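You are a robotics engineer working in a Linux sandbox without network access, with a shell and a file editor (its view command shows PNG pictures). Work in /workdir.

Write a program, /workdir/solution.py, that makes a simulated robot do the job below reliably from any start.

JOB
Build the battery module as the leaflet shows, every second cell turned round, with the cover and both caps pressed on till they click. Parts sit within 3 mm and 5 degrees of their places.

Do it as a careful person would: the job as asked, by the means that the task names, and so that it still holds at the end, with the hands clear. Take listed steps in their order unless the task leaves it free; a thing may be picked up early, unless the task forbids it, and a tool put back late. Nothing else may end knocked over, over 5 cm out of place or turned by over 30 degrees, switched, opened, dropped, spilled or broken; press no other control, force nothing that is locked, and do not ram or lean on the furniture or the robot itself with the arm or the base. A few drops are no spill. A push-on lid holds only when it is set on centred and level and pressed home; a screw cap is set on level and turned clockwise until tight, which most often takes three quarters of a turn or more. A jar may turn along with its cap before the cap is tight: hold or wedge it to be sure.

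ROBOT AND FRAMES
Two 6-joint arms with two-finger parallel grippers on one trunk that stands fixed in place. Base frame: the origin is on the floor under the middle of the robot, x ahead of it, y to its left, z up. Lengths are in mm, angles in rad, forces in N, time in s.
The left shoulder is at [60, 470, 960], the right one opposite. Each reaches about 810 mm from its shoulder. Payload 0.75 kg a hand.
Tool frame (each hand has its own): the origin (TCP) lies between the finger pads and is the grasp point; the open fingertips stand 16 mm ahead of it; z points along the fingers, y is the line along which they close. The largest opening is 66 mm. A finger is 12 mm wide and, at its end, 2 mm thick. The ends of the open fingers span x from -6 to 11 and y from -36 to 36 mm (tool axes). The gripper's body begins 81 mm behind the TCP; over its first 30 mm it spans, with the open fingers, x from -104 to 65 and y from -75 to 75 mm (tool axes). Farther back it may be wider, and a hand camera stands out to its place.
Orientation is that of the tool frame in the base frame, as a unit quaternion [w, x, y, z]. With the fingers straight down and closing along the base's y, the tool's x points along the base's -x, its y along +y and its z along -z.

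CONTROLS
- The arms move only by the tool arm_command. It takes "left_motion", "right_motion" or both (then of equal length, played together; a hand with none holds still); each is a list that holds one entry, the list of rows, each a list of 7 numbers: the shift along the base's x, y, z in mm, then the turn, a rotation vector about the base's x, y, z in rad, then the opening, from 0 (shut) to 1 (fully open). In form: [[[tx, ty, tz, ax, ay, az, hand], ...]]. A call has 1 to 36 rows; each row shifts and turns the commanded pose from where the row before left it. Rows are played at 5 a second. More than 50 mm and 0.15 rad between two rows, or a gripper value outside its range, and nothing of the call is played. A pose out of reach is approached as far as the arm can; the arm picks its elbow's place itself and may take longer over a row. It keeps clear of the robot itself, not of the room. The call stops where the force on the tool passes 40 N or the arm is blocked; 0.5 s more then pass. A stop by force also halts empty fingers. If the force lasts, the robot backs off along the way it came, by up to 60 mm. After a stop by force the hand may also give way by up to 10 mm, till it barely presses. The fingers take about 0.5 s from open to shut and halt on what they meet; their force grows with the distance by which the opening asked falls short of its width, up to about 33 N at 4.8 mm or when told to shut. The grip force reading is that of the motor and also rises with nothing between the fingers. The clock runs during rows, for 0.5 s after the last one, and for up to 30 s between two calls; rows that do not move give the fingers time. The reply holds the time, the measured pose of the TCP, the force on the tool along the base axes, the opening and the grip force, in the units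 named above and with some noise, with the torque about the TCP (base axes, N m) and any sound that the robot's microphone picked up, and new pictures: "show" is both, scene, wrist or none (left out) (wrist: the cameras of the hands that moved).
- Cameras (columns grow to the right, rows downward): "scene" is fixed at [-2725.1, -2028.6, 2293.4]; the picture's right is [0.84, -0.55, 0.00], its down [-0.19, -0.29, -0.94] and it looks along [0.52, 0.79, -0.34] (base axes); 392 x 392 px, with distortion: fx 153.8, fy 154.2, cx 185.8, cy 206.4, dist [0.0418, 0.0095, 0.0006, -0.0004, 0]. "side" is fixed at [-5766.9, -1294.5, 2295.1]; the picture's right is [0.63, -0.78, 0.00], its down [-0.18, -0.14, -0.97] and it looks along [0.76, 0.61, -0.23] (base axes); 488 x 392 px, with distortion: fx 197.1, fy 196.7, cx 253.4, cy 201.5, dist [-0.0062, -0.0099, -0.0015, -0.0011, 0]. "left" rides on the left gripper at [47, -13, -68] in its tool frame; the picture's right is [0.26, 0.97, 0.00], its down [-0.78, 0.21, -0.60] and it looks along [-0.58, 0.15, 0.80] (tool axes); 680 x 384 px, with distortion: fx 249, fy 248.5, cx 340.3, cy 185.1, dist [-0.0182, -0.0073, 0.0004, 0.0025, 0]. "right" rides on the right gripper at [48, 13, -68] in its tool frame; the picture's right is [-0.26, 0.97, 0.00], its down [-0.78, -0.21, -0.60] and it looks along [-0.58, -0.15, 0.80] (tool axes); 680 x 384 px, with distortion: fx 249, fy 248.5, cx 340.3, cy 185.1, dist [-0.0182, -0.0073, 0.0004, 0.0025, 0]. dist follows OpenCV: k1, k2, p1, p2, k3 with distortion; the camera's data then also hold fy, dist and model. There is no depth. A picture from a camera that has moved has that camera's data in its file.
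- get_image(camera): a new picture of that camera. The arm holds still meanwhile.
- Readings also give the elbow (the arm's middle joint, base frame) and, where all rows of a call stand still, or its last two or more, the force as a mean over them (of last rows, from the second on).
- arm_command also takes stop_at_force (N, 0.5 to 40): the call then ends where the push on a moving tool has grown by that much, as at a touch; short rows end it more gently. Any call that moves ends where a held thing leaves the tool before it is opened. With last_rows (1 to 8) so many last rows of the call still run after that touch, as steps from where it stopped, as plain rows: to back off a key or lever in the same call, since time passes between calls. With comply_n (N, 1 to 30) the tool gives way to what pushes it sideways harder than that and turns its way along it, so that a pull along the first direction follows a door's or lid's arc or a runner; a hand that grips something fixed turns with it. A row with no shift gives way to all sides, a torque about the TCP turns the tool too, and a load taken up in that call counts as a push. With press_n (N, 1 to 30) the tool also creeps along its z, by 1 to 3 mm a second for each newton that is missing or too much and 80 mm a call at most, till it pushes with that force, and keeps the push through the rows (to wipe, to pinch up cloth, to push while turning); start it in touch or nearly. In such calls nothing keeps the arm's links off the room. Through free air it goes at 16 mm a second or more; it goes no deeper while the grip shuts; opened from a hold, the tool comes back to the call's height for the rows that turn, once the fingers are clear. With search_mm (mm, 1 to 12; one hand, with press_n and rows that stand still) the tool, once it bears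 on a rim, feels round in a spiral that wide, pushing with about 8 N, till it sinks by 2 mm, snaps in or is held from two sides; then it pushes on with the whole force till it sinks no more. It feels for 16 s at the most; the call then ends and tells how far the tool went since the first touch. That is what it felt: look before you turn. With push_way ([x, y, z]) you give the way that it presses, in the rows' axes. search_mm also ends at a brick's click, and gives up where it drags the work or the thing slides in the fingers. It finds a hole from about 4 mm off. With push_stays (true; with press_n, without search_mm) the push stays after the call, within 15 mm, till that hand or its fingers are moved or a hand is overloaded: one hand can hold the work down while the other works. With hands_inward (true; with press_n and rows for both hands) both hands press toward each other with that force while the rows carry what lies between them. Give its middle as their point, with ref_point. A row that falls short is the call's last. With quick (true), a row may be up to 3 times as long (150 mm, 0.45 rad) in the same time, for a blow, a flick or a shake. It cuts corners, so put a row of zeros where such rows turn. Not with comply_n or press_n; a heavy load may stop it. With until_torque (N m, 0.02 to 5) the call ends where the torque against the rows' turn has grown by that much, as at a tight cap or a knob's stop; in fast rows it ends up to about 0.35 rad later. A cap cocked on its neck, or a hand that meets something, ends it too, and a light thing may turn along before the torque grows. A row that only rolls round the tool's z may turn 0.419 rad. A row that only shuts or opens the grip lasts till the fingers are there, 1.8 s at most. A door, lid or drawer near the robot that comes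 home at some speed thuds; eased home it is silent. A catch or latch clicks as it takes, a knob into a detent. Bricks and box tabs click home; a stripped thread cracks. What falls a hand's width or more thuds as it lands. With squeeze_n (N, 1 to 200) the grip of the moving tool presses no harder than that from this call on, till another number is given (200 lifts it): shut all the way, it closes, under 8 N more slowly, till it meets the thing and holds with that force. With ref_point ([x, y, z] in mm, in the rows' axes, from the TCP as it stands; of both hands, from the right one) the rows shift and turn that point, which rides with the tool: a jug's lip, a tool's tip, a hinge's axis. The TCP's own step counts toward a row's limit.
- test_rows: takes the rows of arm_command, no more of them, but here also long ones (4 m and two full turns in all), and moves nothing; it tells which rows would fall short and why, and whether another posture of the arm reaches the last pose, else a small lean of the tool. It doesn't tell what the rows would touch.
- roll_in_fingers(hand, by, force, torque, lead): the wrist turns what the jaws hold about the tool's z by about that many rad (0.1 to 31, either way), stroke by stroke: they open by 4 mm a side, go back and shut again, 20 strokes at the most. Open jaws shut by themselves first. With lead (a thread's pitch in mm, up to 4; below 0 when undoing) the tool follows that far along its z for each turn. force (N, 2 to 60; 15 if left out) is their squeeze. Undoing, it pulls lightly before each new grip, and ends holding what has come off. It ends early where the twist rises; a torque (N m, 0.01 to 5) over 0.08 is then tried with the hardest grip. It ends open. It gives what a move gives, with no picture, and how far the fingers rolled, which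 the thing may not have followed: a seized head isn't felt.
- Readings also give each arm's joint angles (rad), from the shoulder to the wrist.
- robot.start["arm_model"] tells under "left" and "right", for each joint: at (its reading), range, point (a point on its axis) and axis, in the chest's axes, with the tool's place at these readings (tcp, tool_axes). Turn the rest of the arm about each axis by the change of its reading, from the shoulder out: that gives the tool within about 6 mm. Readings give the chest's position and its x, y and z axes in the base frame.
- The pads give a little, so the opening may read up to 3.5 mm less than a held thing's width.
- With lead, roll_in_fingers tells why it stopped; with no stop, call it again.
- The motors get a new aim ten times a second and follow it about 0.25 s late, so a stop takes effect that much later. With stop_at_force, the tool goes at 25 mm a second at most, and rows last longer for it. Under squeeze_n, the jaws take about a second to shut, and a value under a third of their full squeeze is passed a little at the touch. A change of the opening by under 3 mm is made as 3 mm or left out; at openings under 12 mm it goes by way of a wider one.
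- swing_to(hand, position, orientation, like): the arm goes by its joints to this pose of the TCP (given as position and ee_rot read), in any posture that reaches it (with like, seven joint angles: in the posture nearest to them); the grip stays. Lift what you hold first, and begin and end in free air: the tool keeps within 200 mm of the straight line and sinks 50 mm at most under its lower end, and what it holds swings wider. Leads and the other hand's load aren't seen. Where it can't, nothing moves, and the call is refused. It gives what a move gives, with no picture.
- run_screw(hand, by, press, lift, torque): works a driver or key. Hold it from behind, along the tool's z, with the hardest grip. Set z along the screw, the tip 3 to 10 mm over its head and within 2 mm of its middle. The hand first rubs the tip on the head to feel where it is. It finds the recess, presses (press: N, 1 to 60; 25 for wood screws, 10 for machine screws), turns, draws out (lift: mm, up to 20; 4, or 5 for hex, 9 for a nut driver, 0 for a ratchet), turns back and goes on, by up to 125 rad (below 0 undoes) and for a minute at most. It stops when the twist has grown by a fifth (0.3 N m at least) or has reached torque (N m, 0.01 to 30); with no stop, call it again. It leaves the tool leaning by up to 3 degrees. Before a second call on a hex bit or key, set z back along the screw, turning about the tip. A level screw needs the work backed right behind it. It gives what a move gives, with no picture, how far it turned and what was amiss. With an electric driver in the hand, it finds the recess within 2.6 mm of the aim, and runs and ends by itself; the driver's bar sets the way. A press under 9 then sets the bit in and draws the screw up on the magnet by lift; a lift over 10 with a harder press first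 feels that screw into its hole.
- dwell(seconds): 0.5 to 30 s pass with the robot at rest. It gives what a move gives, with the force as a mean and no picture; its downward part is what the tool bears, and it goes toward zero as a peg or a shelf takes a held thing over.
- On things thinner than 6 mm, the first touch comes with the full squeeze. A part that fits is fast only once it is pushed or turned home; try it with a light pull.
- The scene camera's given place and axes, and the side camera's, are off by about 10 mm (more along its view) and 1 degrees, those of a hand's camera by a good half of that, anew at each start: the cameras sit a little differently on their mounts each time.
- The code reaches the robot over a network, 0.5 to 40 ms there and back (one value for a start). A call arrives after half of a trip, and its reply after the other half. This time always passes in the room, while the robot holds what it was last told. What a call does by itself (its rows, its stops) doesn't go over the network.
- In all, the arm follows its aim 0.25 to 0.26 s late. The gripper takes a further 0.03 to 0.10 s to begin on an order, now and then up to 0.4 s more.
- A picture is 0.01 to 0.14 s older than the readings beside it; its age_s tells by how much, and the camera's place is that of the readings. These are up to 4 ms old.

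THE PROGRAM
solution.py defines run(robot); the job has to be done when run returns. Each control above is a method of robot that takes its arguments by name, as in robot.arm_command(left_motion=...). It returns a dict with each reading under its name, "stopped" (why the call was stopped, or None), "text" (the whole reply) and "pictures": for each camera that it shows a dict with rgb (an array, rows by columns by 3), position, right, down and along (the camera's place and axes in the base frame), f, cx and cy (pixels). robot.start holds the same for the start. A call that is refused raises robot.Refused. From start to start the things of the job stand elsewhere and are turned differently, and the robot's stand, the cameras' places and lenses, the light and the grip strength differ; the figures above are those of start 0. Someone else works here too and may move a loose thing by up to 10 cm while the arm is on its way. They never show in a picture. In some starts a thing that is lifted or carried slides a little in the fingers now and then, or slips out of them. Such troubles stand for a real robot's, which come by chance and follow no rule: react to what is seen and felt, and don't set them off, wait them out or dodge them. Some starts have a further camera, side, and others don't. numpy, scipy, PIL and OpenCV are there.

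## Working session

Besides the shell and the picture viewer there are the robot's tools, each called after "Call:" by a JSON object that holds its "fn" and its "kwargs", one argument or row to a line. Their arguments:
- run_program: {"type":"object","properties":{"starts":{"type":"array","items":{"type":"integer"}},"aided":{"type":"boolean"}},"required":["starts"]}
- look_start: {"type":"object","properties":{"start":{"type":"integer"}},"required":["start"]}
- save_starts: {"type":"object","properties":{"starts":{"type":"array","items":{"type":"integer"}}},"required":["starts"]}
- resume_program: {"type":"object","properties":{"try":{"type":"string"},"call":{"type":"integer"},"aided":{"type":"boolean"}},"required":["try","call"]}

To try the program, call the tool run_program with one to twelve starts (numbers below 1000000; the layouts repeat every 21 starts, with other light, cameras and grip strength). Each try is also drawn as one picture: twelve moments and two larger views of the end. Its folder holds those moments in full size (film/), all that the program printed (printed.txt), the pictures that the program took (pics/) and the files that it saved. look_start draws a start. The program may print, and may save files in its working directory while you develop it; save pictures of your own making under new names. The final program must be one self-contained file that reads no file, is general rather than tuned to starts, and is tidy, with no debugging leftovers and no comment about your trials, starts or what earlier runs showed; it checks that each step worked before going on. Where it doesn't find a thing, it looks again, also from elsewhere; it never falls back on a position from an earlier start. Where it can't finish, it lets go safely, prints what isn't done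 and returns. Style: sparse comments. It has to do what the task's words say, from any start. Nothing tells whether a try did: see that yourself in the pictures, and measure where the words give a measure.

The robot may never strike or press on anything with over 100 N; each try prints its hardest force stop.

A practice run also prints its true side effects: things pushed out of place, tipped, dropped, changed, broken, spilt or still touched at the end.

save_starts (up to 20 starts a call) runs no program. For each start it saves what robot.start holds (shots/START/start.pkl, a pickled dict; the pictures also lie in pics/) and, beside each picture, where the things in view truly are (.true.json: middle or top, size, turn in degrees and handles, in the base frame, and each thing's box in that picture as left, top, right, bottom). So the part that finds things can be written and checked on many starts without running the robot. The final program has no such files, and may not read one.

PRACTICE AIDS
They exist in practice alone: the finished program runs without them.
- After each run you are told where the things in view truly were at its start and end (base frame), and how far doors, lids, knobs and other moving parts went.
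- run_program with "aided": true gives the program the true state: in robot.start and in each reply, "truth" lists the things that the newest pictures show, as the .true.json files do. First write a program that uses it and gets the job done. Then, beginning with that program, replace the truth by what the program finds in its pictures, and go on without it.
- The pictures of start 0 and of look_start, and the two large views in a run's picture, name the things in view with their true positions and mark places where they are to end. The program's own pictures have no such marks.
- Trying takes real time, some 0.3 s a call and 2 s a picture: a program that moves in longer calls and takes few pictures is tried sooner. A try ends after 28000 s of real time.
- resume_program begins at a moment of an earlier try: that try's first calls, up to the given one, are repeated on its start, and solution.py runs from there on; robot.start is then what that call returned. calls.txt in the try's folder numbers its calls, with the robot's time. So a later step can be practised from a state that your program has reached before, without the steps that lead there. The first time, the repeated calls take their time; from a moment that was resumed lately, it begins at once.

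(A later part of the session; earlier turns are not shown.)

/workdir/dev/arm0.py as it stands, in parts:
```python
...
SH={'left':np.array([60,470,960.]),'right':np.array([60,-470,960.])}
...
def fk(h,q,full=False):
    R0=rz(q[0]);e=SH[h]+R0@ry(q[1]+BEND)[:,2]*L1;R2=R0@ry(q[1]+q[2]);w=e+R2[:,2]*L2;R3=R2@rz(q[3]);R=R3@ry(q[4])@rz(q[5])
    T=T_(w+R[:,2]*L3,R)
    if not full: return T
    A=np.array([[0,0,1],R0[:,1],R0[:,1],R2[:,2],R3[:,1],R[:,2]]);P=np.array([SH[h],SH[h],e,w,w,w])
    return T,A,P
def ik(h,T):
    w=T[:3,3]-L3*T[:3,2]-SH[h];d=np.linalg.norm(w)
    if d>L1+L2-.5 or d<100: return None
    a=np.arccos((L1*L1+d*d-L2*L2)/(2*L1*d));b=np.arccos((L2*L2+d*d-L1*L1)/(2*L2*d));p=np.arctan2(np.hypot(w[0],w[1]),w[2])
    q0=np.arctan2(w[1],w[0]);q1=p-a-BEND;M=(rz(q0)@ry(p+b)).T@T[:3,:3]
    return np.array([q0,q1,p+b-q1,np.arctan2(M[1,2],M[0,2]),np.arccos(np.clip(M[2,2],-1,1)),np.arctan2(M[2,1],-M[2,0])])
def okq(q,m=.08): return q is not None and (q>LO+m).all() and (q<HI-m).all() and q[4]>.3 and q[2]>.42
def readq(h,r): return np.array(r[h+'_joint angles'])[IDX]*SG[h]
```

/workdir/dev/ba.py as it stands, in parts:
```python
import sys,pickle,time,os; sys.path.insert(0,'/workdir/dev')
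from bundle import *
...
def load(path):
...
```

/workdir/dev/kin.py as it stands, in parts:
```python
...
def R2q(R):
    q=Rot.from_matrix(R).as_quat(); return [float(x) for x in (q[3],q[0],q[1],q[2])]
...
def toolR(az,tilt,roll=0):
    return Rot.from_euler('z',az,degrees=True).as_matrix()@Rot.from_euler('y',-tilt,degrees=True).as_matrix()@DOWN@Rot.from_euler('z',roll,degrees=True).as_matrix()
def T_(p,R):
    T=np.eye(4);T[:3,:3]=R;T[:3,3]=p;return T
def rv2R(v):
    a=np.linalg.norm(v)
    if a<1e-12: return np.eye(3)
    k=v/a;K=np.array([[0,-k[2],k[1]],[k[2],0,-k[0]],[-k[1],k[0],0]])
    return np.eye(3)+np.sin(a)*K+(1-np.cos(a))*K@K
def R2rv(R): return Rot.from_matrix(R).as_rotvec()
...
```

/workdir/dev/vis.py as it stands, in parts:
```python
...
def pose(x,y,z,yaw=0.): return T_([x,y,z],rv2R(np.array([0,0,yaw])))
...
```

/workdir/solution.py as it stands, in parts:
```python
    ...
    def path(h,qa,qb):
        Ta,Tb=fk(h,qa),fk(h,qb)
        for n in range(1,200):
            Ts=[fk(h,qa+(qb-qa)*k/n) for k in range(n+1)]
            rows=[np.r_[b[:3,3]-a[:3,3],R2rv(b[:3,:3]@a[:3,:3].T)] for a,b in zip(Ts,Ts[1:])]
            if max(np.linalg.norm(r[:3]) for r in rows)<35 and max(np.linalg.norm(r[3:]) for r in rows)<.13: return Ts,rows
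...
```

```bash
cd /workdir && cat > /tmp/s2.py <<'E'
import sys; sys.path.insert(0,'/workdir/dev')
from ba import *
st,log=pickle.load(open('/workdir/runs/006_start15/log.pkl','rb'))
for i,(h,q,r,tag,qp) in enumerate(log[:36]):
    e=np.rint((readq(h,r)-q)*1e3)
    if i>16: print(i,e,r['stopped'],r['text'][:r['text'].find('clock')][:200].replace('\n','|'))
print(log[30][2]['text'])
st,log=pickle.load(open('/workdir/runs/004_start1/log.pkl','rb'))
print(len(log),[type(a) for a in log[3]] if isinstance(log[3],tuple) else type(log[3]))
E
python3 /tmp/s2.py; cat runs/006_start15/printed.txt | head; cat runs/004_start1/solution.py
```

```text
17 [-3.  9. 10. -1. -5.  4.] None 
18 [-2.  5.  7. -5.  5. -1.] None 
19 [ -7.  13. -14.   5.  -2.  -4.] None 
20 [-3.  2. 10.  3. 10. -9.] None 
21 [ 4.  9.  3. -3.  9.  3.] None 
22 [ -2.   1.  26.   3. -12.   1.] None 
23 [ -3.  54. -12.   4.   7.  -7.] None 
24 [-2. 12.  2. -0.  3. -1.] None 
25 [ -4.  55. -12.   6.   5.  -2.] None 
26 [  4.  52. -11.  -5.  10.   4.] None 
27 [-2. 41. -0.  3.  5. -7.] None 
28 [-33. -23. -15.  40.  33.  43.] None 
29 [-22.  -2. -16. -20.  38.  97.] None 
30 [-70. -50. -11. -13.  32. -23.] None 
31 [ -82.  -28.  -28.   78.   31. -114.] None 
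32 [-106.  -30.   -2.   24.  -74. -100.] None 
33 [ -76.  -34.  -13.   64.    4. -105.] None 
34 [ -12.   62. -153.  -19.   83.   25.] None 
35 [  -7.   48. -147.  -26.   57.   80.] None 
clock: 147.1
left_position: [329.1, 400.4, 1025.9]
left_ee_rot: [0.122, 0.127, 0.984, -0.018]
left_wrist_force: [0.3, 0.2, 0.4]
left_torque: [-0.03, -0.02, 0.0]
left_width: 66.1
left_grasp_force: 0.0
left_joint angles: [0.25, -0.421, 0.0, 2.121, 0.005, 1.196, -0.009]
left_elbow: [-6.0, 486.8, 1258.0]
right_position: [241.5, -197.5, 810.8]
right_ee_rot: [-0.01, 0.74, 0.664, 0.102]
right_wrist_force: [2.8, 1.2, 6.3]
right_torque: [-0.31, 0.2, -0.06]
right_width: 66.1
right_grasp_force: 0.0
right_joint angles: [1.005, 0.162, 0.0, 2.335, -0.082, 0.442, 2.754]
right_elbow: [117.9, -378.8, 1246.1]
right hand out of reach, approached as far as the arm can: row 16 (row 16: the arm would meet the robot's body; short by 15.0 mm and 0.087 rad)
right joints allow a turn about the tool's z of: [0.0, -2.793]
chest position: [0.0, -0.1, 959.8]
chest axes: [[1.0, 0.0, 0.0], [0.0, 1.0, 0.0], [0.0, 0.0, 1.0]]
head pan, tilt: [-0.03, 1.063]
236 [<class 'numpy.ndarray'>, <class 'dict'>, <class 'str'>]
right case 14
right sep 6
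right cover 8
right link 3
right link 3
right link 3
left case 10
left cell 3
left cell 3
left cell 3
import numpy as np, pickle, os, sys, time
sys.path.insert(0,'/workdir/dev')
from kin import *
def run(robot):
    st=robot.start
    h='right'
    K=Kin(st['arm_model'][h])
    log=[]
    T=T_([430,-250,1000],toolR(10,25))
    t0=time.time()
    r=robot.swing_to(hand=h,position=[430,-250,1000],orientation=R2q(T[:3,:3]))
    print(r['text'][:900])
    q=K.ik(T,np.array(r[h+'_joint angles'])[IDX])
    log.append((q.copy(),r,'swing'))
    cur=[T]
    def goq(qn,tag,n=1,hold=2):
        Tn=K.fk(qn);T0=cur[0]
        rv=R2rv(Tn[:3,:3]@T0[:3,:3].T);d=Tn[:3,3]-T0[:3,3]
        n=int(max(n,np.ceil(np.linalg.norm(d)/30),np.ceil(np.linalg.norm(rv)/0.1)))
        rows=[list(d/n)+list(rv/n)+[1.]]*n+[[0]*6+[1.]]*hold
        r=robot.arm_command(**{h+'_motion':[[[float(x) for x in row] for row in rows]]})
        cur[0]=Tn
        log.append((qn.copy(),r,tag))
    q0=q.copy()
    for j in range(6):
        step=[0.004,0.008,0.008,0.008,0.008,0.008][j]
        for k in list(range(1,9))+list(range(7,-9,-1))+list(range(-7,1)):
            qn=q0.copy();qn[j]+=k*step;goq(qn,f'j{j}')
    for k in range(3):
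        log.append((q0.copy(),robot.dwell(seconds=3),'dwell'))
    rng=np.random.default_rng(0)
    for k in range(40):
        Tn=T_([rng.uniform(350,520),rng.uniform(-500,-200),rng.uniform(930,1030)],toolR(rng.uniform(-30,30),rng.uniform(15,50),rng.uniform(-40,40)))
        q=K.ik(Tn,q);goq(q,'rand')
    print('time',time.time()-t0,len(log))
    pickle.dump((st['arm_model'],log),open('log.pkl','wb'))
```

```bash
cd /workdir && cat > /tmp/s3.py <<'E'
import sys; sys.path.insert(0,'/workdir/dev')
from ba import *
st,log=pickle.load(open('/workdir/runs/004_start1/log.pkl','rb'))
h='right';q0=log[0][0]
def rq(r):
    T=T_(r[h+'_position'],q2R(r[h+'_ee_rot']));return ik(h,T)
for j in range(6):
    L=[(q,r) for q,r,t in log if t==f'j{j}']
    print(j,'cmd',' '.join(f'{(q-q0)[j]*1e3:4.0f}' for q,r in L))
    print(j,'got',' '.join(f'{(readq(h,r)-q0)[j]*1e3:4.0f}' for q,r in L))
    print('  other sd',np.array([readq(h,r)-q0 for q,r in L]).std(0)*1e3)
print([r['right_position'] for q,r,t in log if t=='dwell'],[ (r['right_position'],r['right_ee_rot']) for q,r,t in log[60:64]])
E
python3 /tmp/s3.py
```

```text
0 cmd    4    8   12   16   20   24   28   32   28   24   20   16   12    8    4    0   -4   -8  -12  -16  -20  -24  -28  -32  -28  -24  -20  -16  -12   -8   -4    0
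0 got    2    6    9   13   16   21   23   30   28   25   23   18   11   11    7    2   -3   -5  -10  -10  -17  -22  -24  -28  -28  -28  -22  -17  -14  -10   -7   -3
  other sd [17.71  3.32  0.96  2.17  2.94  2.47]
1 cmd    8   16   24   32   40   48   56   64   56   48   40   32   24   16    8    0   -8  -16  -24  -32  -40  -48  -56  -64  -56  -48  -40  -32  -24  -16   -8    0
1 got   23   23   25   33   42   51   54   67   67   67   67   65   65   56   49   39   35   25   16    4   -3   -9  -22  -24  -26  -26  -26  -26  -22  -17   -9   -3
  other sd [ 0.45 33.89  0.66  1.17  2.29  1.58]
2 cmd    8   16   24   32   40   48   56   64   56   48   40   32   24   16    8    0   -8  -16  -24  -32  -40  -48  -56  -64  -56  -48  -40  -32  -24  -16   -8    0
2 got   12   21   25   30   42   51   58   65   65   58   52   44   33   28   21   14   -0   -9  -14  -24  -30  -35  -44  -54  -54  -42  -38  -26  -17  -10   -3   -0
  other sd [ 0.    2.67 36.37  1.45  3.19  1.56]
3 cmd    8   16   24   32   40   48   56   64   56   48   40   32   24   16    8    0   -8  -16  -24  -32  -40  -48  -56  -64  -56  -48  -40  -32  -24  -16   -8    0
3 got    4   20   20   34   39   53   53   58   60   48   41   30   30   27    9    6   -3  -20  -22  -22  -40  -41  -59  -59  -59  -52  -43  -36  -27  -19  -12    2
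  other sd [ 0.78  0.95  1.6  37.45  1.47  2.97]
4 cmd    8   16   24   32   40   48   56   64   56   48   40   32   24   16    8    0   -8  -16  -24  -32  -40  -48  -56  -64  -56  -48  -40  -32  -24  -16   -8    0
4 got    2    9   23   25   40   40   47   63   61   53   51   42   21   21   16    2    2  -10  -17  -26  -29  -47  -50  -57  -56  -56  -47  -31  -28  -19  -15   -5
  other sd [ 0.95  0.33  1.41  1.69 36.8   2.6 ]
5 cmd    8   16   24   32   40   48   56   64   56   48   40   32   24   16    8    0   -8  -16  -24  -32  -40  -48  -56  -64  -56  -48  -40  -32  -24  -16   -8    0
5 got    3   14   22   29   36   47   56   64   61   56   45   40   28   22   14   10  -11  -16  -23  -26  -35  -40  -53  -53  -53  -53  -51  -39  -39  -21  -12   -4
  other sd [ 0.    0.    1.04  1.55  0.93 37.99]
[[428.7, -250.8, 992.0], [428.6, -250.8, 991.9], [428.7, -250.8, 992.0]] [([427.9, -251.7, 1009.1], [0.224, -0.083, 0.971, 0.024]), ([427.2, -252.3, 1007.3], [0.221, -0.083, 0.972, 0.021]), ([428.0, -251.3, 1005.5], [0.22, -0.084, 0.972, 0.022]), ([428.6, -251.3, 1001.7], [0.216, -0.084, 0.972, 0.02])]
```

```bash
cd /workdir && cat > /tmp/s4.py <<'E'
import sys; sys.path.insert(0,'/workdir/dev')
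from ba import *
st,log=pickle.load(open('/workdir/runs/004_start1/log.pkl','rb'))
h='right';q0=log[0][0]
def J_(h,q):
    T,A,P=fk(h,q,True);return np.vstack([np.cross(A,(T[:3,3]-P)*1e-3).T,A.T])
print([k for k in log[5][1] if k.startswith('right')])
X=[];Y=[];tg=[]
for q,r,t in log:
    qr=readq(h,r);F=np.r_[r.get(h+'_mean force',r[h+'_wrist_force']),r[h+'_torque']]
    X.append(qr-q);Y.append(J_(h,qr).T@F);tg.append(t)
X=np.array(X);Y=np.array(Y);tg=np.array(tg)
for j in range(6):
    for m in (tg==f'j{j}',tg=='rand'):
        A=np.c_[X[m,j],np.ones(m.sum())];c=np.linalg.lstsq(A,Y[m,j],rcond=None)[0];print(j,c,(Y[m,j]-A@c).std().round(3),Y[m,j].std().round(3),end=' | ')
    print()
for s in (13,):
  st,log=pickle.load(open(f'/workdir/runs/006_start{s}/log.pkl','rb'))
  for h in SH:
    X=[];Y=[]
    for hh,q,r,t,qp in log:
        if hh!=h: continue
        qr=readq(h,r);F=np.r_[r.get(h+'_mean force',r[h+'_wrist_force']),r[h+'_torque']]
        X.append(qr-q);Y.append(J_(h,qr).T@F)
    X=np.array(X);Y=np.array(Y)
    for j in range(6):
        A=np.c_[X[:,j],np.ones(len(X))];c=np.linalg.lstsq(A,Y[:,j],rcond=None)[0];print(h,j,c,(Y[:,j]-A@c).std().round(3),Y[:,j].std().round(3))
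E
python3 /tmp/s4.py
```

```text
['right_position', 'right_ee_rot', 'right_wrist_force', 'right_mean force', 'right_torque', 'right_width', 'right_grasp_force', 'right_joint angles', 'right_elbow', "right joints allow a turn about the tool's z of"]
0 [92.31  0.22] 0.292 0.393 | 0 [48.99 -0.24] 0.623 0.678 | 
1 [63.03 -0.92] 0.493 1.176 | 1 [45.44 -0.5 ] 1.033 1.255 | 
2 [468.54  -2.25] 1.537 2.551 | 2 [270.06   0.28] 1.893 2.796 | 
3 [21.46 -0.01] 0.098 0.137 | 3 [4.59 0.13] 0.292 0.295 | 
4 [89.95  0.14] 0.362 0.673 | 4 [47.96  0.46] 1.563 1.593 | 
5 [ 6.62 -0.  ] 0.033 0.052 | 5 [-0.72  0.  ] 0.06 0.061 | 
left 0 [130.92   0.25] 0.929 1.019
left 1 [-17.11   1.17] 1.587 1.621
left 2 [386.67  -0.84] 2.327 4.185
left 3 [11.23 -0.08] 0.28 0.287
left 4 [-209.27    0.93] 2.987 3.109
left 5 [-1.92 -0.  ] 0.037 0.038
right 0 [166.88  -0.57] 1.007 1.089
right 1 [-42.6    1.53] 1.064 1.301
right 2 [405.15  -3.17] 2.509 4.521
right 3 [30.83 -0.01] 0.279 0.3
right 4 [-220.78   -0.  ] 2.991 3.183
right 5 [ 5.67 -0.01] 0.043 0.049
```

```bash
cd /workdir && cat > dev/lay.py <<'E'
import glob,json,numpy as np
def layout(s):
    T={}
    for f in sorted(glob.glob(f'/workdir/shots/{s}/**/*.true.json',recursive=True)):
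        for t in json.load(open(f))['things']: T[(t['name'],tuple(t['centre']))]=t
    return list(T.values())
if __name__=='__main__':
    for s in range(21):
        L=layout(s)
        if not L: continue
        g=lambda n:' '.join(f"({t['centre'][0]:.0f},{t['centre'][1]:.0f})" for t in L if n in t['name'])
        print(s,'case',g('case'),'cells',g('prism'),'links',g('link'),'cov',g('cover'),'st',g('stand'),'caps',g('cap'))
    print({t['name'] for s in range(20) for t in layout(s)})
E
python3 dev/lay.py
```

```text
0 case (555,-100) cells (449,-65) (677,109) (436,177) (605,213) links (524,-452) (305,-344) cov (780,-486) st  caps (532,250) (567,347)
1 case (555,-100) cells (448,-62) (513,94) (610,181) (394,146) links (727,-321) (567,-427) (632,-469) cov (698,-186) st (477,-288) caps (644,350) (589,379)
2 case (455,0) cells (291,-44) (414,171) (615,115) (495,346) links (591,-476) (314,-385) (380,-383) cov (580,-231) st (412,-219) caps (468,482) (676,283)
3 case (555,-100) cells (704,-183) (595,159) (491,113) (435,243) links (518,-537) (386,-331) (433,-460) cov (760,-400) st (551,-373) caps (524,362) (560,423)
4 case (505,-100) cells (349,-73) (560,134) (362,105) (480,248) links (742,-471) (411,-167) (664,-485) cov (644,-346) st (455,-339) caps (416,285) (470,380)
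5 case (555,-100) cells (415,-47) (497,90) (395,143) (454,264) links (415,-242) (432,-389) (579,-453) cov (728,-311) st (523,-309) caps (558,156)
6 case (505,-50) cells (379,80) (630,183) (455,164) (429,288) links (405,-199) (619,-137) (286,-272) cov (653,-334) st (486,-310) caps (567,310) (535,388)
7 case (455,-200) cells (607,-170) (475,-2) (532,97) (358,110) links (272,-323) (302,-240) (557,-314) cov (582,-525) st (409,-445) caps (389,268)
8 case (505,-50) cells (412,-11) (575,108) (629,236) (627,345) links (322,-140) (534,-512) (378,-391) cov (709,-492) st (564,-305) caps (440,466) (401,245)
9 case  cells (387,-185) (660,72) (412,145) (541,115) links (686,-457) (749,-333) cov (601,-647) st  caps (634,218) (476,381)
10 case (605,-50) cells (501,123) (621,133) (625,215) (465,273) links (502,-35) (655,-172) (545,-443) cov (754,-366) st (524,-287) caps 
11 case (555,-150) cells (670,-125) (558,8) (378,0) (435,233) links (427,-234) (665,-476) (321,-322) cov (754,-384) st (536,-422) caps (647,375) (611,314)
12 case (505,-50) cells (637,-82) (438,99) (583,201) (493,233) links (607,-240) (378,-423) (512,-397) cov (636,-379) st (430,-258) caps (663,305) (469,303)
13 case (455,-100) cells (360,-91) (533,84) (496,229) (541,390) links (598,-441) (604,-115) (294,-313) cov (565,-318) st (430,-307) caps (478,417) (378,210)
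14 case (505,-250) cells (385,-376) (494,-77) (614,-24) (326,152) links (295,-413) (670,-511) cov (313,-664) st (542,-489) caps (527,280)
15 case (455,-50) cells (328,-27) (596,172) (350,152) (653,388) links (234,-189) (331,-160) (623,-462) cov (554,-331) st (421,-263) caps (580,271) (521,457)
16 case (555,0) cells (440,-217) (689,106) (460,203) (510,412) links (414,-311) (504,-425) (553,-403) cov (774,-341) st (582,-239) caps (528,288)
17 case (505,0) cells (362,-89) (612,125) (572,267) (489,329) links (351,-421) (701,-364) (327,-233) cov (590,-454) st  caps (642,486) (599,335)
18 case (555,0) cells (618,193) (449,180) (720,323) (509,360) links (398,-298) (609,-144) (349,-382) cov (655,-313) st (494,-215) caps (434,531) (555,472)
19 case (555,-100) cells (361,-75) (449,76) (546,105) (475,374) links (688,-277) (430,-344) (679,-456) cov (352,-178) st (574,-299) caps (688,250) (543,397)
{'red terminal cap', 'push-on link', 'module cover', 'black terminal cap', 'cell separator', 'separator stand', 'slim prismatic cell', 'module case'}
```

Call:
{"fn": "save_starts", "kwargs": {
  "starts": [20]
}}

```text
shots/20: start.pkl, pics/000_scene.true.json, pics/000_right.true.json, pics/000_left.true.json
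```

```bash
cd /workdir && python3 dev/lay.py | tail -2 && cat start0/pics/000_right.true.json 2>/dev/null | head -c 600; ls start0/pics
```

```text
20 case (555,-100) cells (662,-145) (487,97) (381,63) (562,406) links (662,-431) (372,-561) (548,-483) cov (668,-300) st (487,-310) caps (498,187) (556,310)
{'slim prismatic cell', 'module cover', 'module case', 'push-on link', 'black terminal cap', 'separator stand', 'red terminal cap', 'cell separator'}
000_left.json
000_left.png
000_right.json
000_right.png
000_scene.json
000_scene.png
000_side.json
000_side.png
```

```bash
cd /workdir && cat > solution.py <<'E'
import numpy as np, pickle, os, sys, time
sys.path.insert(0,'/workdir/dev')
from arm0 import *
from vis import inv,tf
def run(robot):
    st=robot.start;log=[];h='left'
    def swing(h,T):
        r=robot.swing_to(hand=h,position=[float(x) for x in T[:3,3]],orientation=R2q(T[:3,:3]));log.append(('swing',T.copy(),r));return r
    def cmd(tag,rows,g=0.,**kw):
        r=robot.arm_command(**{h+'_motion':[[[float(x) for x in row]+[g] for row in rows]]},**kw)
        for row in rows: C[:3,3]+=row[:3];C[:3,:3]=rv2R(np.array(row[3:],float))@C[:3,:3]
        log.append((tag,C.copy(),r));return r
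    Z=[0]*6
    swing('right',T_([420,-60,1000],toolR(60,30,0)))
    for T in (T_([420,200,960],toolR(-90,55,0)),T_([520,160,960],toolR(-110,55,0))):
        try:
            swing('left',T);log.append(('pic',T,robot.get_image(camera='left')))
        except robot.Refused as e: print(e)
    swing('right',T_([330,-400,1030],toolR(15,15)))
    for p,az,t in (((340,360),-20,0),((480,560),10,30),((720,500),0,60)):
        C=T_([p[0],p[1],830],toolR(az,t));swing(h,C)
        cmd('close',[Z]*2);cmd('app',[[0,0,-20,0,0,0]]*3+[Z]*2)
        for k in range(16):
            r=cmd('down',[[0,0,-5,0,0,0]]+[Z]*2)
            if r['stopped'] or abs(r[h+'_wrist_force'][2])>30: break
        for j in range(k+2): cmd('up',[[0,0,5,0,0,0]]+[Z]*2)
        cmd('up',[[0,0,20,0,0,0]]*2+[Z]*2);cmd('dn',[[0,0,-20,0,0,0]]+[Z]*2)
        r=cmd('touch',[[0,0,-10,0,0,0]]*8,stop_at_force=8);print(r['text'][-420:].replace('\n','|'))
        cmd('still',[Z]*3);cmd('up',[[0,0,20,0,0,0]]*3+[Z]*2);cmd('dn',[[0,0,-20,0,0,0]]*2+[Z]*2)
        r=cmd('press',[Z]*12,press_n=20,push_way=[0,0,-1]);print(r['text'][-420:].replace('\n','|'))
        cmd('still',[Z]*3);cmd('up',[[0,0,20,0,0,0]]*3+[Z]*2);cmd('dn',[[0,0,-20,0,0,0]]+[Z]*2)
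        C=T_([p[0],p[1],900],toolR(az,t));swing(h,C)
    swing('left',T_([330,400,1030],toolR(-15,15)))
    res=[]
    for y in (-470,-350,-250,-150,-50,50):
        for z in (780,870,980):
            for roll in (0,90,180):
                T=T_([380,y,z],toolR(np.degrees(np.arctan2(y+470,320)),0,roll*.95))
                if not okq(ik('right',T)): continue
                T0=T_([330,-400,1030],toolR(15,15))
                rows=[list(T[:3,3]-T0[:3,3])+list(R2rv(T[:3,:3]@T0[:3,:3].T))+[1]]+[[-10,0,0,0,0,0,1]]*25
                r=robot.test_rows(right_motion=[[[float(x) for x in row] for row in rows]]);res.append((y,z,roll,r))
    pickle.dump((log,res),open('log.pkl','wb'))
E
```

```text
(no output)
```

Call:
{"fn": "run_program", "kwargs": {
  "starts": [20],
  "aided": true
}}

```text
start 20: the program ran to its end; ended at 134 s after 130 calls; force stops 3, the hardest at 49 N; side effects: none; picture: runs/008_start20/film.png
truly, at the start (base frame, mm): slim prismatic cell middle [662.0, -145.0, 795.0], turned -9.0 degrees; slim prismatic cell middle [487.0, 97.0, 795.0], turned -87.0 degrees; slim prismatic cell middle [381.0, 63.0, 795.0], turned -85.0 degrees; slim prismatic cell middle [562.0, 406.0, 795.0], turned 167.0 degrees; cell separator middle [518.0, -259.0, 792.0], turned -121.0 degrees; push-on link middle [662.0, -431.0, 748.0], turned 166.0 degrees; cell separator middle [487.0, -310.0, 792.0], turned -121.0 degrees; push-on link middle [372.0, -561.0, 748.0], turned -102.0 degrees; cell separator middle [456.0, -361.0, 792.0], turned -121.0 degrees; push-on link middle [548.0, -483.0, 748.0], turned 91.0 degrees; module cover middle [668.0, -300.0, 765.0], turned 65.0 degrees; black terminal cap middle [498.0, 187.0, 751.0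], turned -63.0 degrees; red terminal cap middle [556.0, 310.0, 751.0], turned -40.0 degrees; module case middle [555.0, -100.0, 798.0], turned -90.0 degrees; separator stand middle [487.0, -310.0, 755.0], turned -121.0 degrees
truly, at the end (base frame, mm): slim prismatic cell middle [662.0, -145.0, 795.0], turned -9.0 degrees; slim prismatic cell middle [487.0, 97.0, 795.0], turned -87.0 degrees; slim prismatic cell middle [381.0, 63.0, 795.0], turned -85.0 degrees; slim prismatic cell middle [562.0, 406.0, 795.0], turned 167.0 degrees; cell separator middle [518.0, -259.0, 792.0], turned -121.0 degrees; push-on link middle [662.0, -431.0, 748.0], turned 166.0 degrees; cell separator middle [487.0, -310.0, 792.0], turned -121.0 degrees; push-on link middle [372.0, -561.0, 748.0], turned -102.0 degrees; cell separator middle [456.0, -361.0, 792.0], turned -121.0 degrees; push-on link middle [548.0, -483.0, 748.0], turned 91.0 degrees; module cover middle [668.0, -300.0, 765.0], turned 65.0 degrees; black terminal cap middle [498.0, 187.0, 751.0], turned -63.0 degrees; red terminal cap middle [556.0, 310.0, 751.0], turned -40.0 degrees; separator stand middle [487.0, -310.0, 755.0], turned -121.0 degrees; module case middle [555.0, -100.0, 798.0], turned -90.0 degrees
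llow a turn about the tool's z of: [2.967, -2.967]|chest position: [-0.2, -0.2, 960.1]|chest axes: [[1.0, 0.0, 0.0002], [0.0, 1.0, 0.0001], [-0.0002, -0.0001, 1.0]]|head pan, tilt: [-0.084, 0.942]|stops so far: 1, the hardest at 49 N|stopped in row 7 (left hand): the force on the tool changed by as much as was asked; the commanded pose now lies on the row's line, as far along as the tool got
87.1, 1259.1]|left joints allow a turn about the tool's z of: [2.967, -2.967]|chest position: [-0.2, -0.2, 960.1]|chest axes: [[1.0, 0.0, 0.0003], [0.0, 1.0, 0.0001], [-0.0003, -0.0001, 1.0]]|head pan, tilt: [-0.084, 0.942]|stops so far: 2, the hardest at 49 N|stopped in row 8 (left hand): the force on the tool passed its limit at 49 N (the readings are from after the stop); the commanded pose is now the measured one
4, 0.2]|right_torque: [0.0, -0.02, 0.04]|right_width: 66.0|right_grasp_force: 0.0|right_joint angles: [0.258, -0.412, 0.0, 2.122, -0.002, 1.189, -0.01]|right_elbow: [-3.0, -487.1, 1259.1]|left joints allow a turn about the tool's z of: [2.967, -4.712]|chest position: [-0.0, -0.1, 960.1]|chest axes: [[1.0, 0.0, 0.0], [0.0, 1.0, 0.0], [0.0, 0.0, 1.0]]|head pan, tilt: [-0.084, 0.942]|stops so far: 2, the hardest at 49 N
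rque: [0.03, -0.01, -0.01]|right_width: 66.0|right_grasp_force: 0.1|right_joint angles: [0.258, -0.412, 0.0, 2.122, -0.002, 1.189, -0.01]|right_elbow: [-3.0, -487.1, 1259.1]|left joints allow a turn about the tool's z of: [0.175, -6.109]|chest position: [-0.3, -0.2, 960.1]|chest axes: [[1.0, 0.0, 0.0003], [0.0, 1.0, 0.0001], [-0.0003, -0.0001, 1.0]]|head pan, tilt: [-0.084, 0.942]|stops so far: 2, the hardest at 49 N
lbow: [-3.0, -487.1, 1259.1]|left joints allow a turn about the tool's z of: [3.316, -2.793]|chest position: [0.1, 0.1, 960.0]|chest axes: [[1.0, 0.0, 0.0], [0.0, 1.0, 0.0], [0.0, 0.0, 1.0]]|head pan, tilt: [-0.084, 0.942]|stops so far: 3, the hardest at 49 N|stopped in row 3 (left hand): the force on the tool changed by as much as was asked; the commanded pose now lies on the row's line, as far along as the tool got
07, 0.04]|right_torque: [0.0, -0.01, 0.02]|right_width: 66.0|right_grasp_force: 0.0|right_joint angles: [0.258, -0.412, 0.0, 2.122, -0.002, 1.189, -0.01]|right_elbow: [-3.0, -487.1, 1259.1]|left joints allow a turn about the tool's z of: [3.142, -2.967]|chest position: [0.1, 0.1, 960.0]|chest axes: [[1.0, 0.0, 0.0], [0.0, 1.0, 0.0], [0.0, 0.0, 1.0]]|head pan, tilt: [-0.084, 0.942]|stops so far: 3, the hardest at 49 N
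```

```bash
cd /workdir && cat > /tmp/s5.py <<'E'
import sys; sys.path.insert(0,'/workdir/dev')
from ba import *
log,res=pickle.load(open('/workdir/runs/008_start20/log.pkl','rb'));h='left'
ims=[r['pictures']['left']['rgb'][::-1,::-1] for t,C,r in log if t=='pic']
Image.fromarray(np.hstack(ims)).save('/tmp/m.png')
np.set_printoptions(precision=1)
prev=None
for t,C,r in log[6:]:
    if t=='up' and prev=='up' and 'stop' not in r['text'][-200:].split('so far')[-1][12:]: 
        last=(t,C,r)
    T=T_(r[h+'_position'],q2R(r[h+'_ee_rot']));qc=ik(h,C)
    if not(t=='up' and prev=='up'): print(t.ljust(5),f"{C[2,3]:.0f}",T[:3,3],np.array(r.get(h+'_mean force',r[h+'_wrist_force'])),np.rint((readq(h,r)-qc)*1e3).astype(int) if qc is not None else None,(r['stopped'] or '')[:30])
    prev=t
E
python3 /tmp/s5.py | cut -c1-130
```

```text
swing 830 [337.5 361.5 821.5] [12.2 -3.2 -3.6] [ 6 34 -5 -9  3 15] 
close 830 [336.8 361.4 821.5] [10.2 -3.5 -4.7] [ 0 32 -4 -2  2  2] 
app   770 [340.8 359.9 769.7] [ 3.5 -2.2  4.8] [ 0  6 -7 -3  5  8] 
down  765 [340.6 359.8 764.9] [ 2.4 -1.   5.1] [ 0  5 -8 -3  8  8] 
down  760 [340.6 360.  759.3] [ 2.8 -1.2  5.2] [ 2  8 -7 -3  6  8] 
down  755 [340.3 360.1 755.8] [ 2.2 -0.7  6.7] [ 2  2 -7 -3 10  8] 
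down  750 [340.5 360.2 755.5] [-2.6  3.4 24.7] [  2 -13  -6  -3  23   8] 
down  745 [340.4 359.9 755.9] [-6.7  3.9 38.2] [  0 -34  -4   0  39   8] stopped in row 3 (left hand): 
up    750 [339.  360.4 755.8] [ 2.3 -0.6 -5.9] [  0 -17  -4   0  30   8] 
dn    795 [344.3 358.4 810.5] [ 1.5 -0.9  5. ] [ -1 -40 -16   0  43   4] 
touch 715 [345.  358.4 755.7] [-0.3  0.6  6.2] [   2 -134    3   -3  116    8] stopped in row 7 (left hand): 
still 715 [344.9 358.4 755.7] [ 1.  -0.9  5.2] [   2 -134    5   -3  116    9] 
up    775 [339.6 361.1 809.1] [-2.9  1.8 -8.4] [   0 -102  -20    3  129    2] 
dn    735 [348.5 357.  780.6] [ 3.9 -0.5  5.5] [   0 -141  -13    3  129   -1] 
press 735 [348.9 357.2 755.9] [ 2.6 -0.1 10.6] [  0 -63 -10   3  42   1] stopped in row 8 (left hand): 
still 735 [348.8 357.1 756. ] [ 0.1 -0.7  5.7] [ -1 -63 -10  10  42  -8] 
up    795 [344.4 359.5 807.3] [-3.1  0.  -8.7] [ -1 -30 -16  10  38  -6] 
dn    775 [352.2 356.4 798.7] [ 2.5 -1.8  5.2] [ -1 -65 -21  10  39  -6] 
swing 900 [334.4 361.6 887.2] [-1.6 -0.3 -9.3] [-1 34 12  0 -7  4] 
swing 830 [474.6 556.5 825.5] [-9.1 -2.3  4. ] [-6  3 11  5  3 -6] 
close 830 [474.9 557.  825.4] [-9.  -2.3  4. ] [-4  4 11  5  1 -6] 
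app   770 [476.8 559.1 773.2] [-6.9 -1.3  4.6] [   -6   -14    -2  1575    -1 -1576] 
down  765 [475.8 558.9 768.6] [-6.9 -1.4  5.8] [   -6   -17    -3  1852   -16 -1857] 
down  760 [475.1 559.1 764.1] [-6.9 -0.8  6.1] [   -7   -19    -3  1985   -36 -1993] 
down  755 [474.  558.9 758. ] [-8.5 -1.3  7. ] [   -9   -17    -3  2091   -59 -2103] 
down  750 [474.  559.3 754.1] [-9.2 -1.6  7.8] [  -11   -21    -3  2221   -81 -2231] 
down  745 [477.5 558.9 748.8] [-2.8 -0.7  5.7] [   -9   -14     2  2978  -145 -2986] 
down  740 [476.6 559.4 744.4] [-2.7 -1.8  6.1] [   -2   -18     4  3151  -170 -3150] 
down  735 [476.8 561.  741.9] [-5.4  0.2 10.5] [    1   -24     5  3145  -197 -3147] 
down  730 [478.  563.  739.4] [-6.9  1.  13.6] [    5   -32     8  3133  -227 -3134] 
down  725 [479.  565.1 736.4] [-9.9  2.5 17.6] [   10   -34     7  3128  -252 -3128] 
down  720 [480.3 566.9 734. ] [-11.8   3.9  20.6] [   14   -41     7  3124  -277 -3125] 
down  715 [481.6 568.7 731.8] [-11.6   4.8  23.8] [   15   -48     8  3122  -305 -3124] 
down  710 [483.5 570.6 729.5] [-13.7   6.   27.4] [   19   -53     5  3122  -330 -3121] 
down  705 [485.2 572.6 727.6] [-14.4   6.8  31. ] [   22   -58     5  3121  -355 -3122] 
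up    710 [485.2 572.7 727.5] [-9.4  6.7 22.3] [   24   -42     0  3120  -342 -3120] 
dn    795 [474.3 558.4 796.4] [-5.3 -1.1  4.6] [  -2  -12    9  126   21 -124] 
touch 715 [473.7 558.2 774.5] [-7.9 -1.5  5.6] [   -6  -201    36  2555  -133 -2560] 
still 715 [474.1 558.3 774.6] [-7.2 -1.4  5.9] [   -6  -200    36  2553  -133 -2558] 
up    775 [469.9 556.8 821.3] [-2.8 -0.7 -9.1] [   -4  -151    -5  1412   185 -1414] 
dn    735 [478.9 558.9 798.8] [0.7 0.2 4.8] [   -4  -200    10  2714   -20 -2717] 
press 735 [479.5 565.2 736.6] [-5.1  0.5  8.4] [    8    -1     2  3053  -232 -3058] 
still 735 [479.7 565.4 736.3] [-9.9  3.3 18.6] [    8     1     0  3053  -233 -3056] 
up    795 [474.6 560.1 751.1] [  9.8   3.5 -10.7] [  -2  129   -6  725  -97 -734] 
dn    775 [476.4 558.9 745.3] [-4.  -0.7  7.1] [   -6    91    -5  1689   -96 -1693] 
swing 900 [473.3 558.2 880.8] [-2.1 -0.8 -8.5] [-2 38 11  8  0 -8] 
swing 830 [713.  502.7 818.1] [-14.8   1.5   5.3] [    4     8    14  3149  -358 -3148] 
close 830 [713.8 502.3 818.4] [-15.1   0.2   5.8] [    3    10    10  3156  -360 -3154] 
app   770 [713.7 501.5 759.5] [-14.9   0.7   7.4] [    3     7     7  3155  -549 -3155] 
down  765 [715.2 501.7 759.3] [-18.2   0.5  11.3] [    3     2     8  3155  -565 -3154] 
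down  760 [717.2 501.7 759. ] [-20.4   0.4  14.6] [    3    -4     5  3155  -580 -3155] 
down  755 [718.4 501.9 758.7] [-24.   -0.2  17.6] [    3   -12     7  3154  -596 -3155] 
down  750 [720.5 501.9 758.6] [-26.4  -0.   21.2] [    3   -18     7  3149  -611 -3150] 
down  745 [721.9 501.9 758.2] [-28.8  -0.   23.6] [    3   -24     8  3149  -629 -3149] 
down  740 [723.1 501.6 758.9] [-31.6  -1.4  25.8] [    3   -35    10  3159  -640 -3161] stopped in row 3 (left hand): 
up    745 [723.1 501.6 759.2] [13.8  0.4 -6.3] [    3   -21     4  3145  -634 -3146] 
dn    795 [725.6 502.1 823. ] [ 1.6 -0.   3.4] [    3   -44    -6  3163  -471 -3163] 
touch 715 [721.6 501.8 798.5] [-0.3 -0.1 -3.8] [    3  -205    92  3210  -599 -3210] stopped in row 3 (left hand): 
still 715 [721.7 501.8 798.7] [-0.2 -0.5 -3.2] [    3  -207    92  3210  -597 -3210] 
up    775 [723.5 502.  850.6] [12.3 -1.3 -8.5] [    4  -161    16  3387  -411 -3385] 
dn    735 [725.7 503.2 836.2] [-2.1  0.2  4.6] [    4  -224    65  3246  -531 -3247] 
press 735 [722.2 502.6 760.7] [-12.6   0.2   6.7] [    4   -55    23  3150  -645 -3151] 
still 735 [722.5 502.6 760.3] [-14.9  -0.1   8. ] [    4   -53    22  3150  -645 -3151] 
up    795 [722.5 502.7 798.6] [ 16.2  -0.  -10.1] [    3     0   -15  3158  -474 -3156] 
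dn    775 [724.8 502.6 801.8] [-5.8  0.1  4.8] [    3   -46     2  3157  -533 -3157] 
swing 900 [716.5 501.2 868.3] [ 13.5  -0.5 -11.8] [    3    51    -3  3131  -127 -3133] 
swing 1030 [ 333.5  400.7 1025. ] [10.6 -0.7  3. ] [ 2 26 -7  5 -2 -4] 
```

View /tmp/m.png

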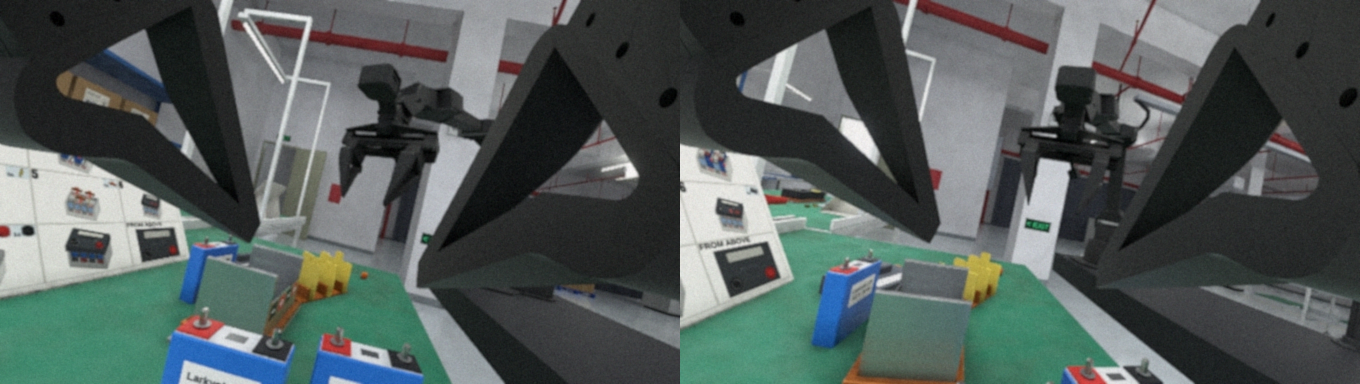

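```bash
cd /workdir
cat > /tmp/s6.py <<'E'
import sys,re; sys.path.insert(0,'/workdir/dev')
from ba import *
log,res=pickle.load(open('/workdir/runs/008_start20/log.pkl','rb'))
print(res[0][3].keys());print(res[20][3]['text'][:900])
for y,z,roll,r in res:
    m=re.search(r'row (\d+)[^\n]*',r['text']);print(y,z,roll,(380-10*(int(m.group(1))-1),m.group(0)[-70:]) if m and 0 else (380-10*(int(m.group(1))-1) if m else 'ok'),'body' in r['text'],end=' | ')
E
python3 /tmp/s6.py | cut -c1-2500
```

```text
dict_keys(['stopped', 'text', 'right hand would fall short', 'truth', 'pictures'])
every row is in reach
-470 780 0 220 True | -470 780 90 240 True | -470 870 0 170 True | -470 870 90 200 True | -470 980 0 ok False | -470 980 90 ok False | -350 780 0 220 True | -350 780 90 230 True | -350 870 0 130 True | -350 870 90 150 True | -350 980 0 ok False | -350 980 90 ok False | -250 780 0 220 True | -250 780 90 230 True | -250 870 0 ok False | -250 870 90 ok False | -250 980 0 ok False | -250 980 90 ok False | -150 780 0 230 True | -150 780 90 230 True | -150 870 0 ok False | -150 870 90 ok False | -150 980 0 ok False | -150 980 90 ok False | -50 780 0 230 True | -50 780 90 220 True | -50 870 0 ok False | -50 870 90 ok False | -50 980 0 ok False | -50 980 90 ok False | 
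```

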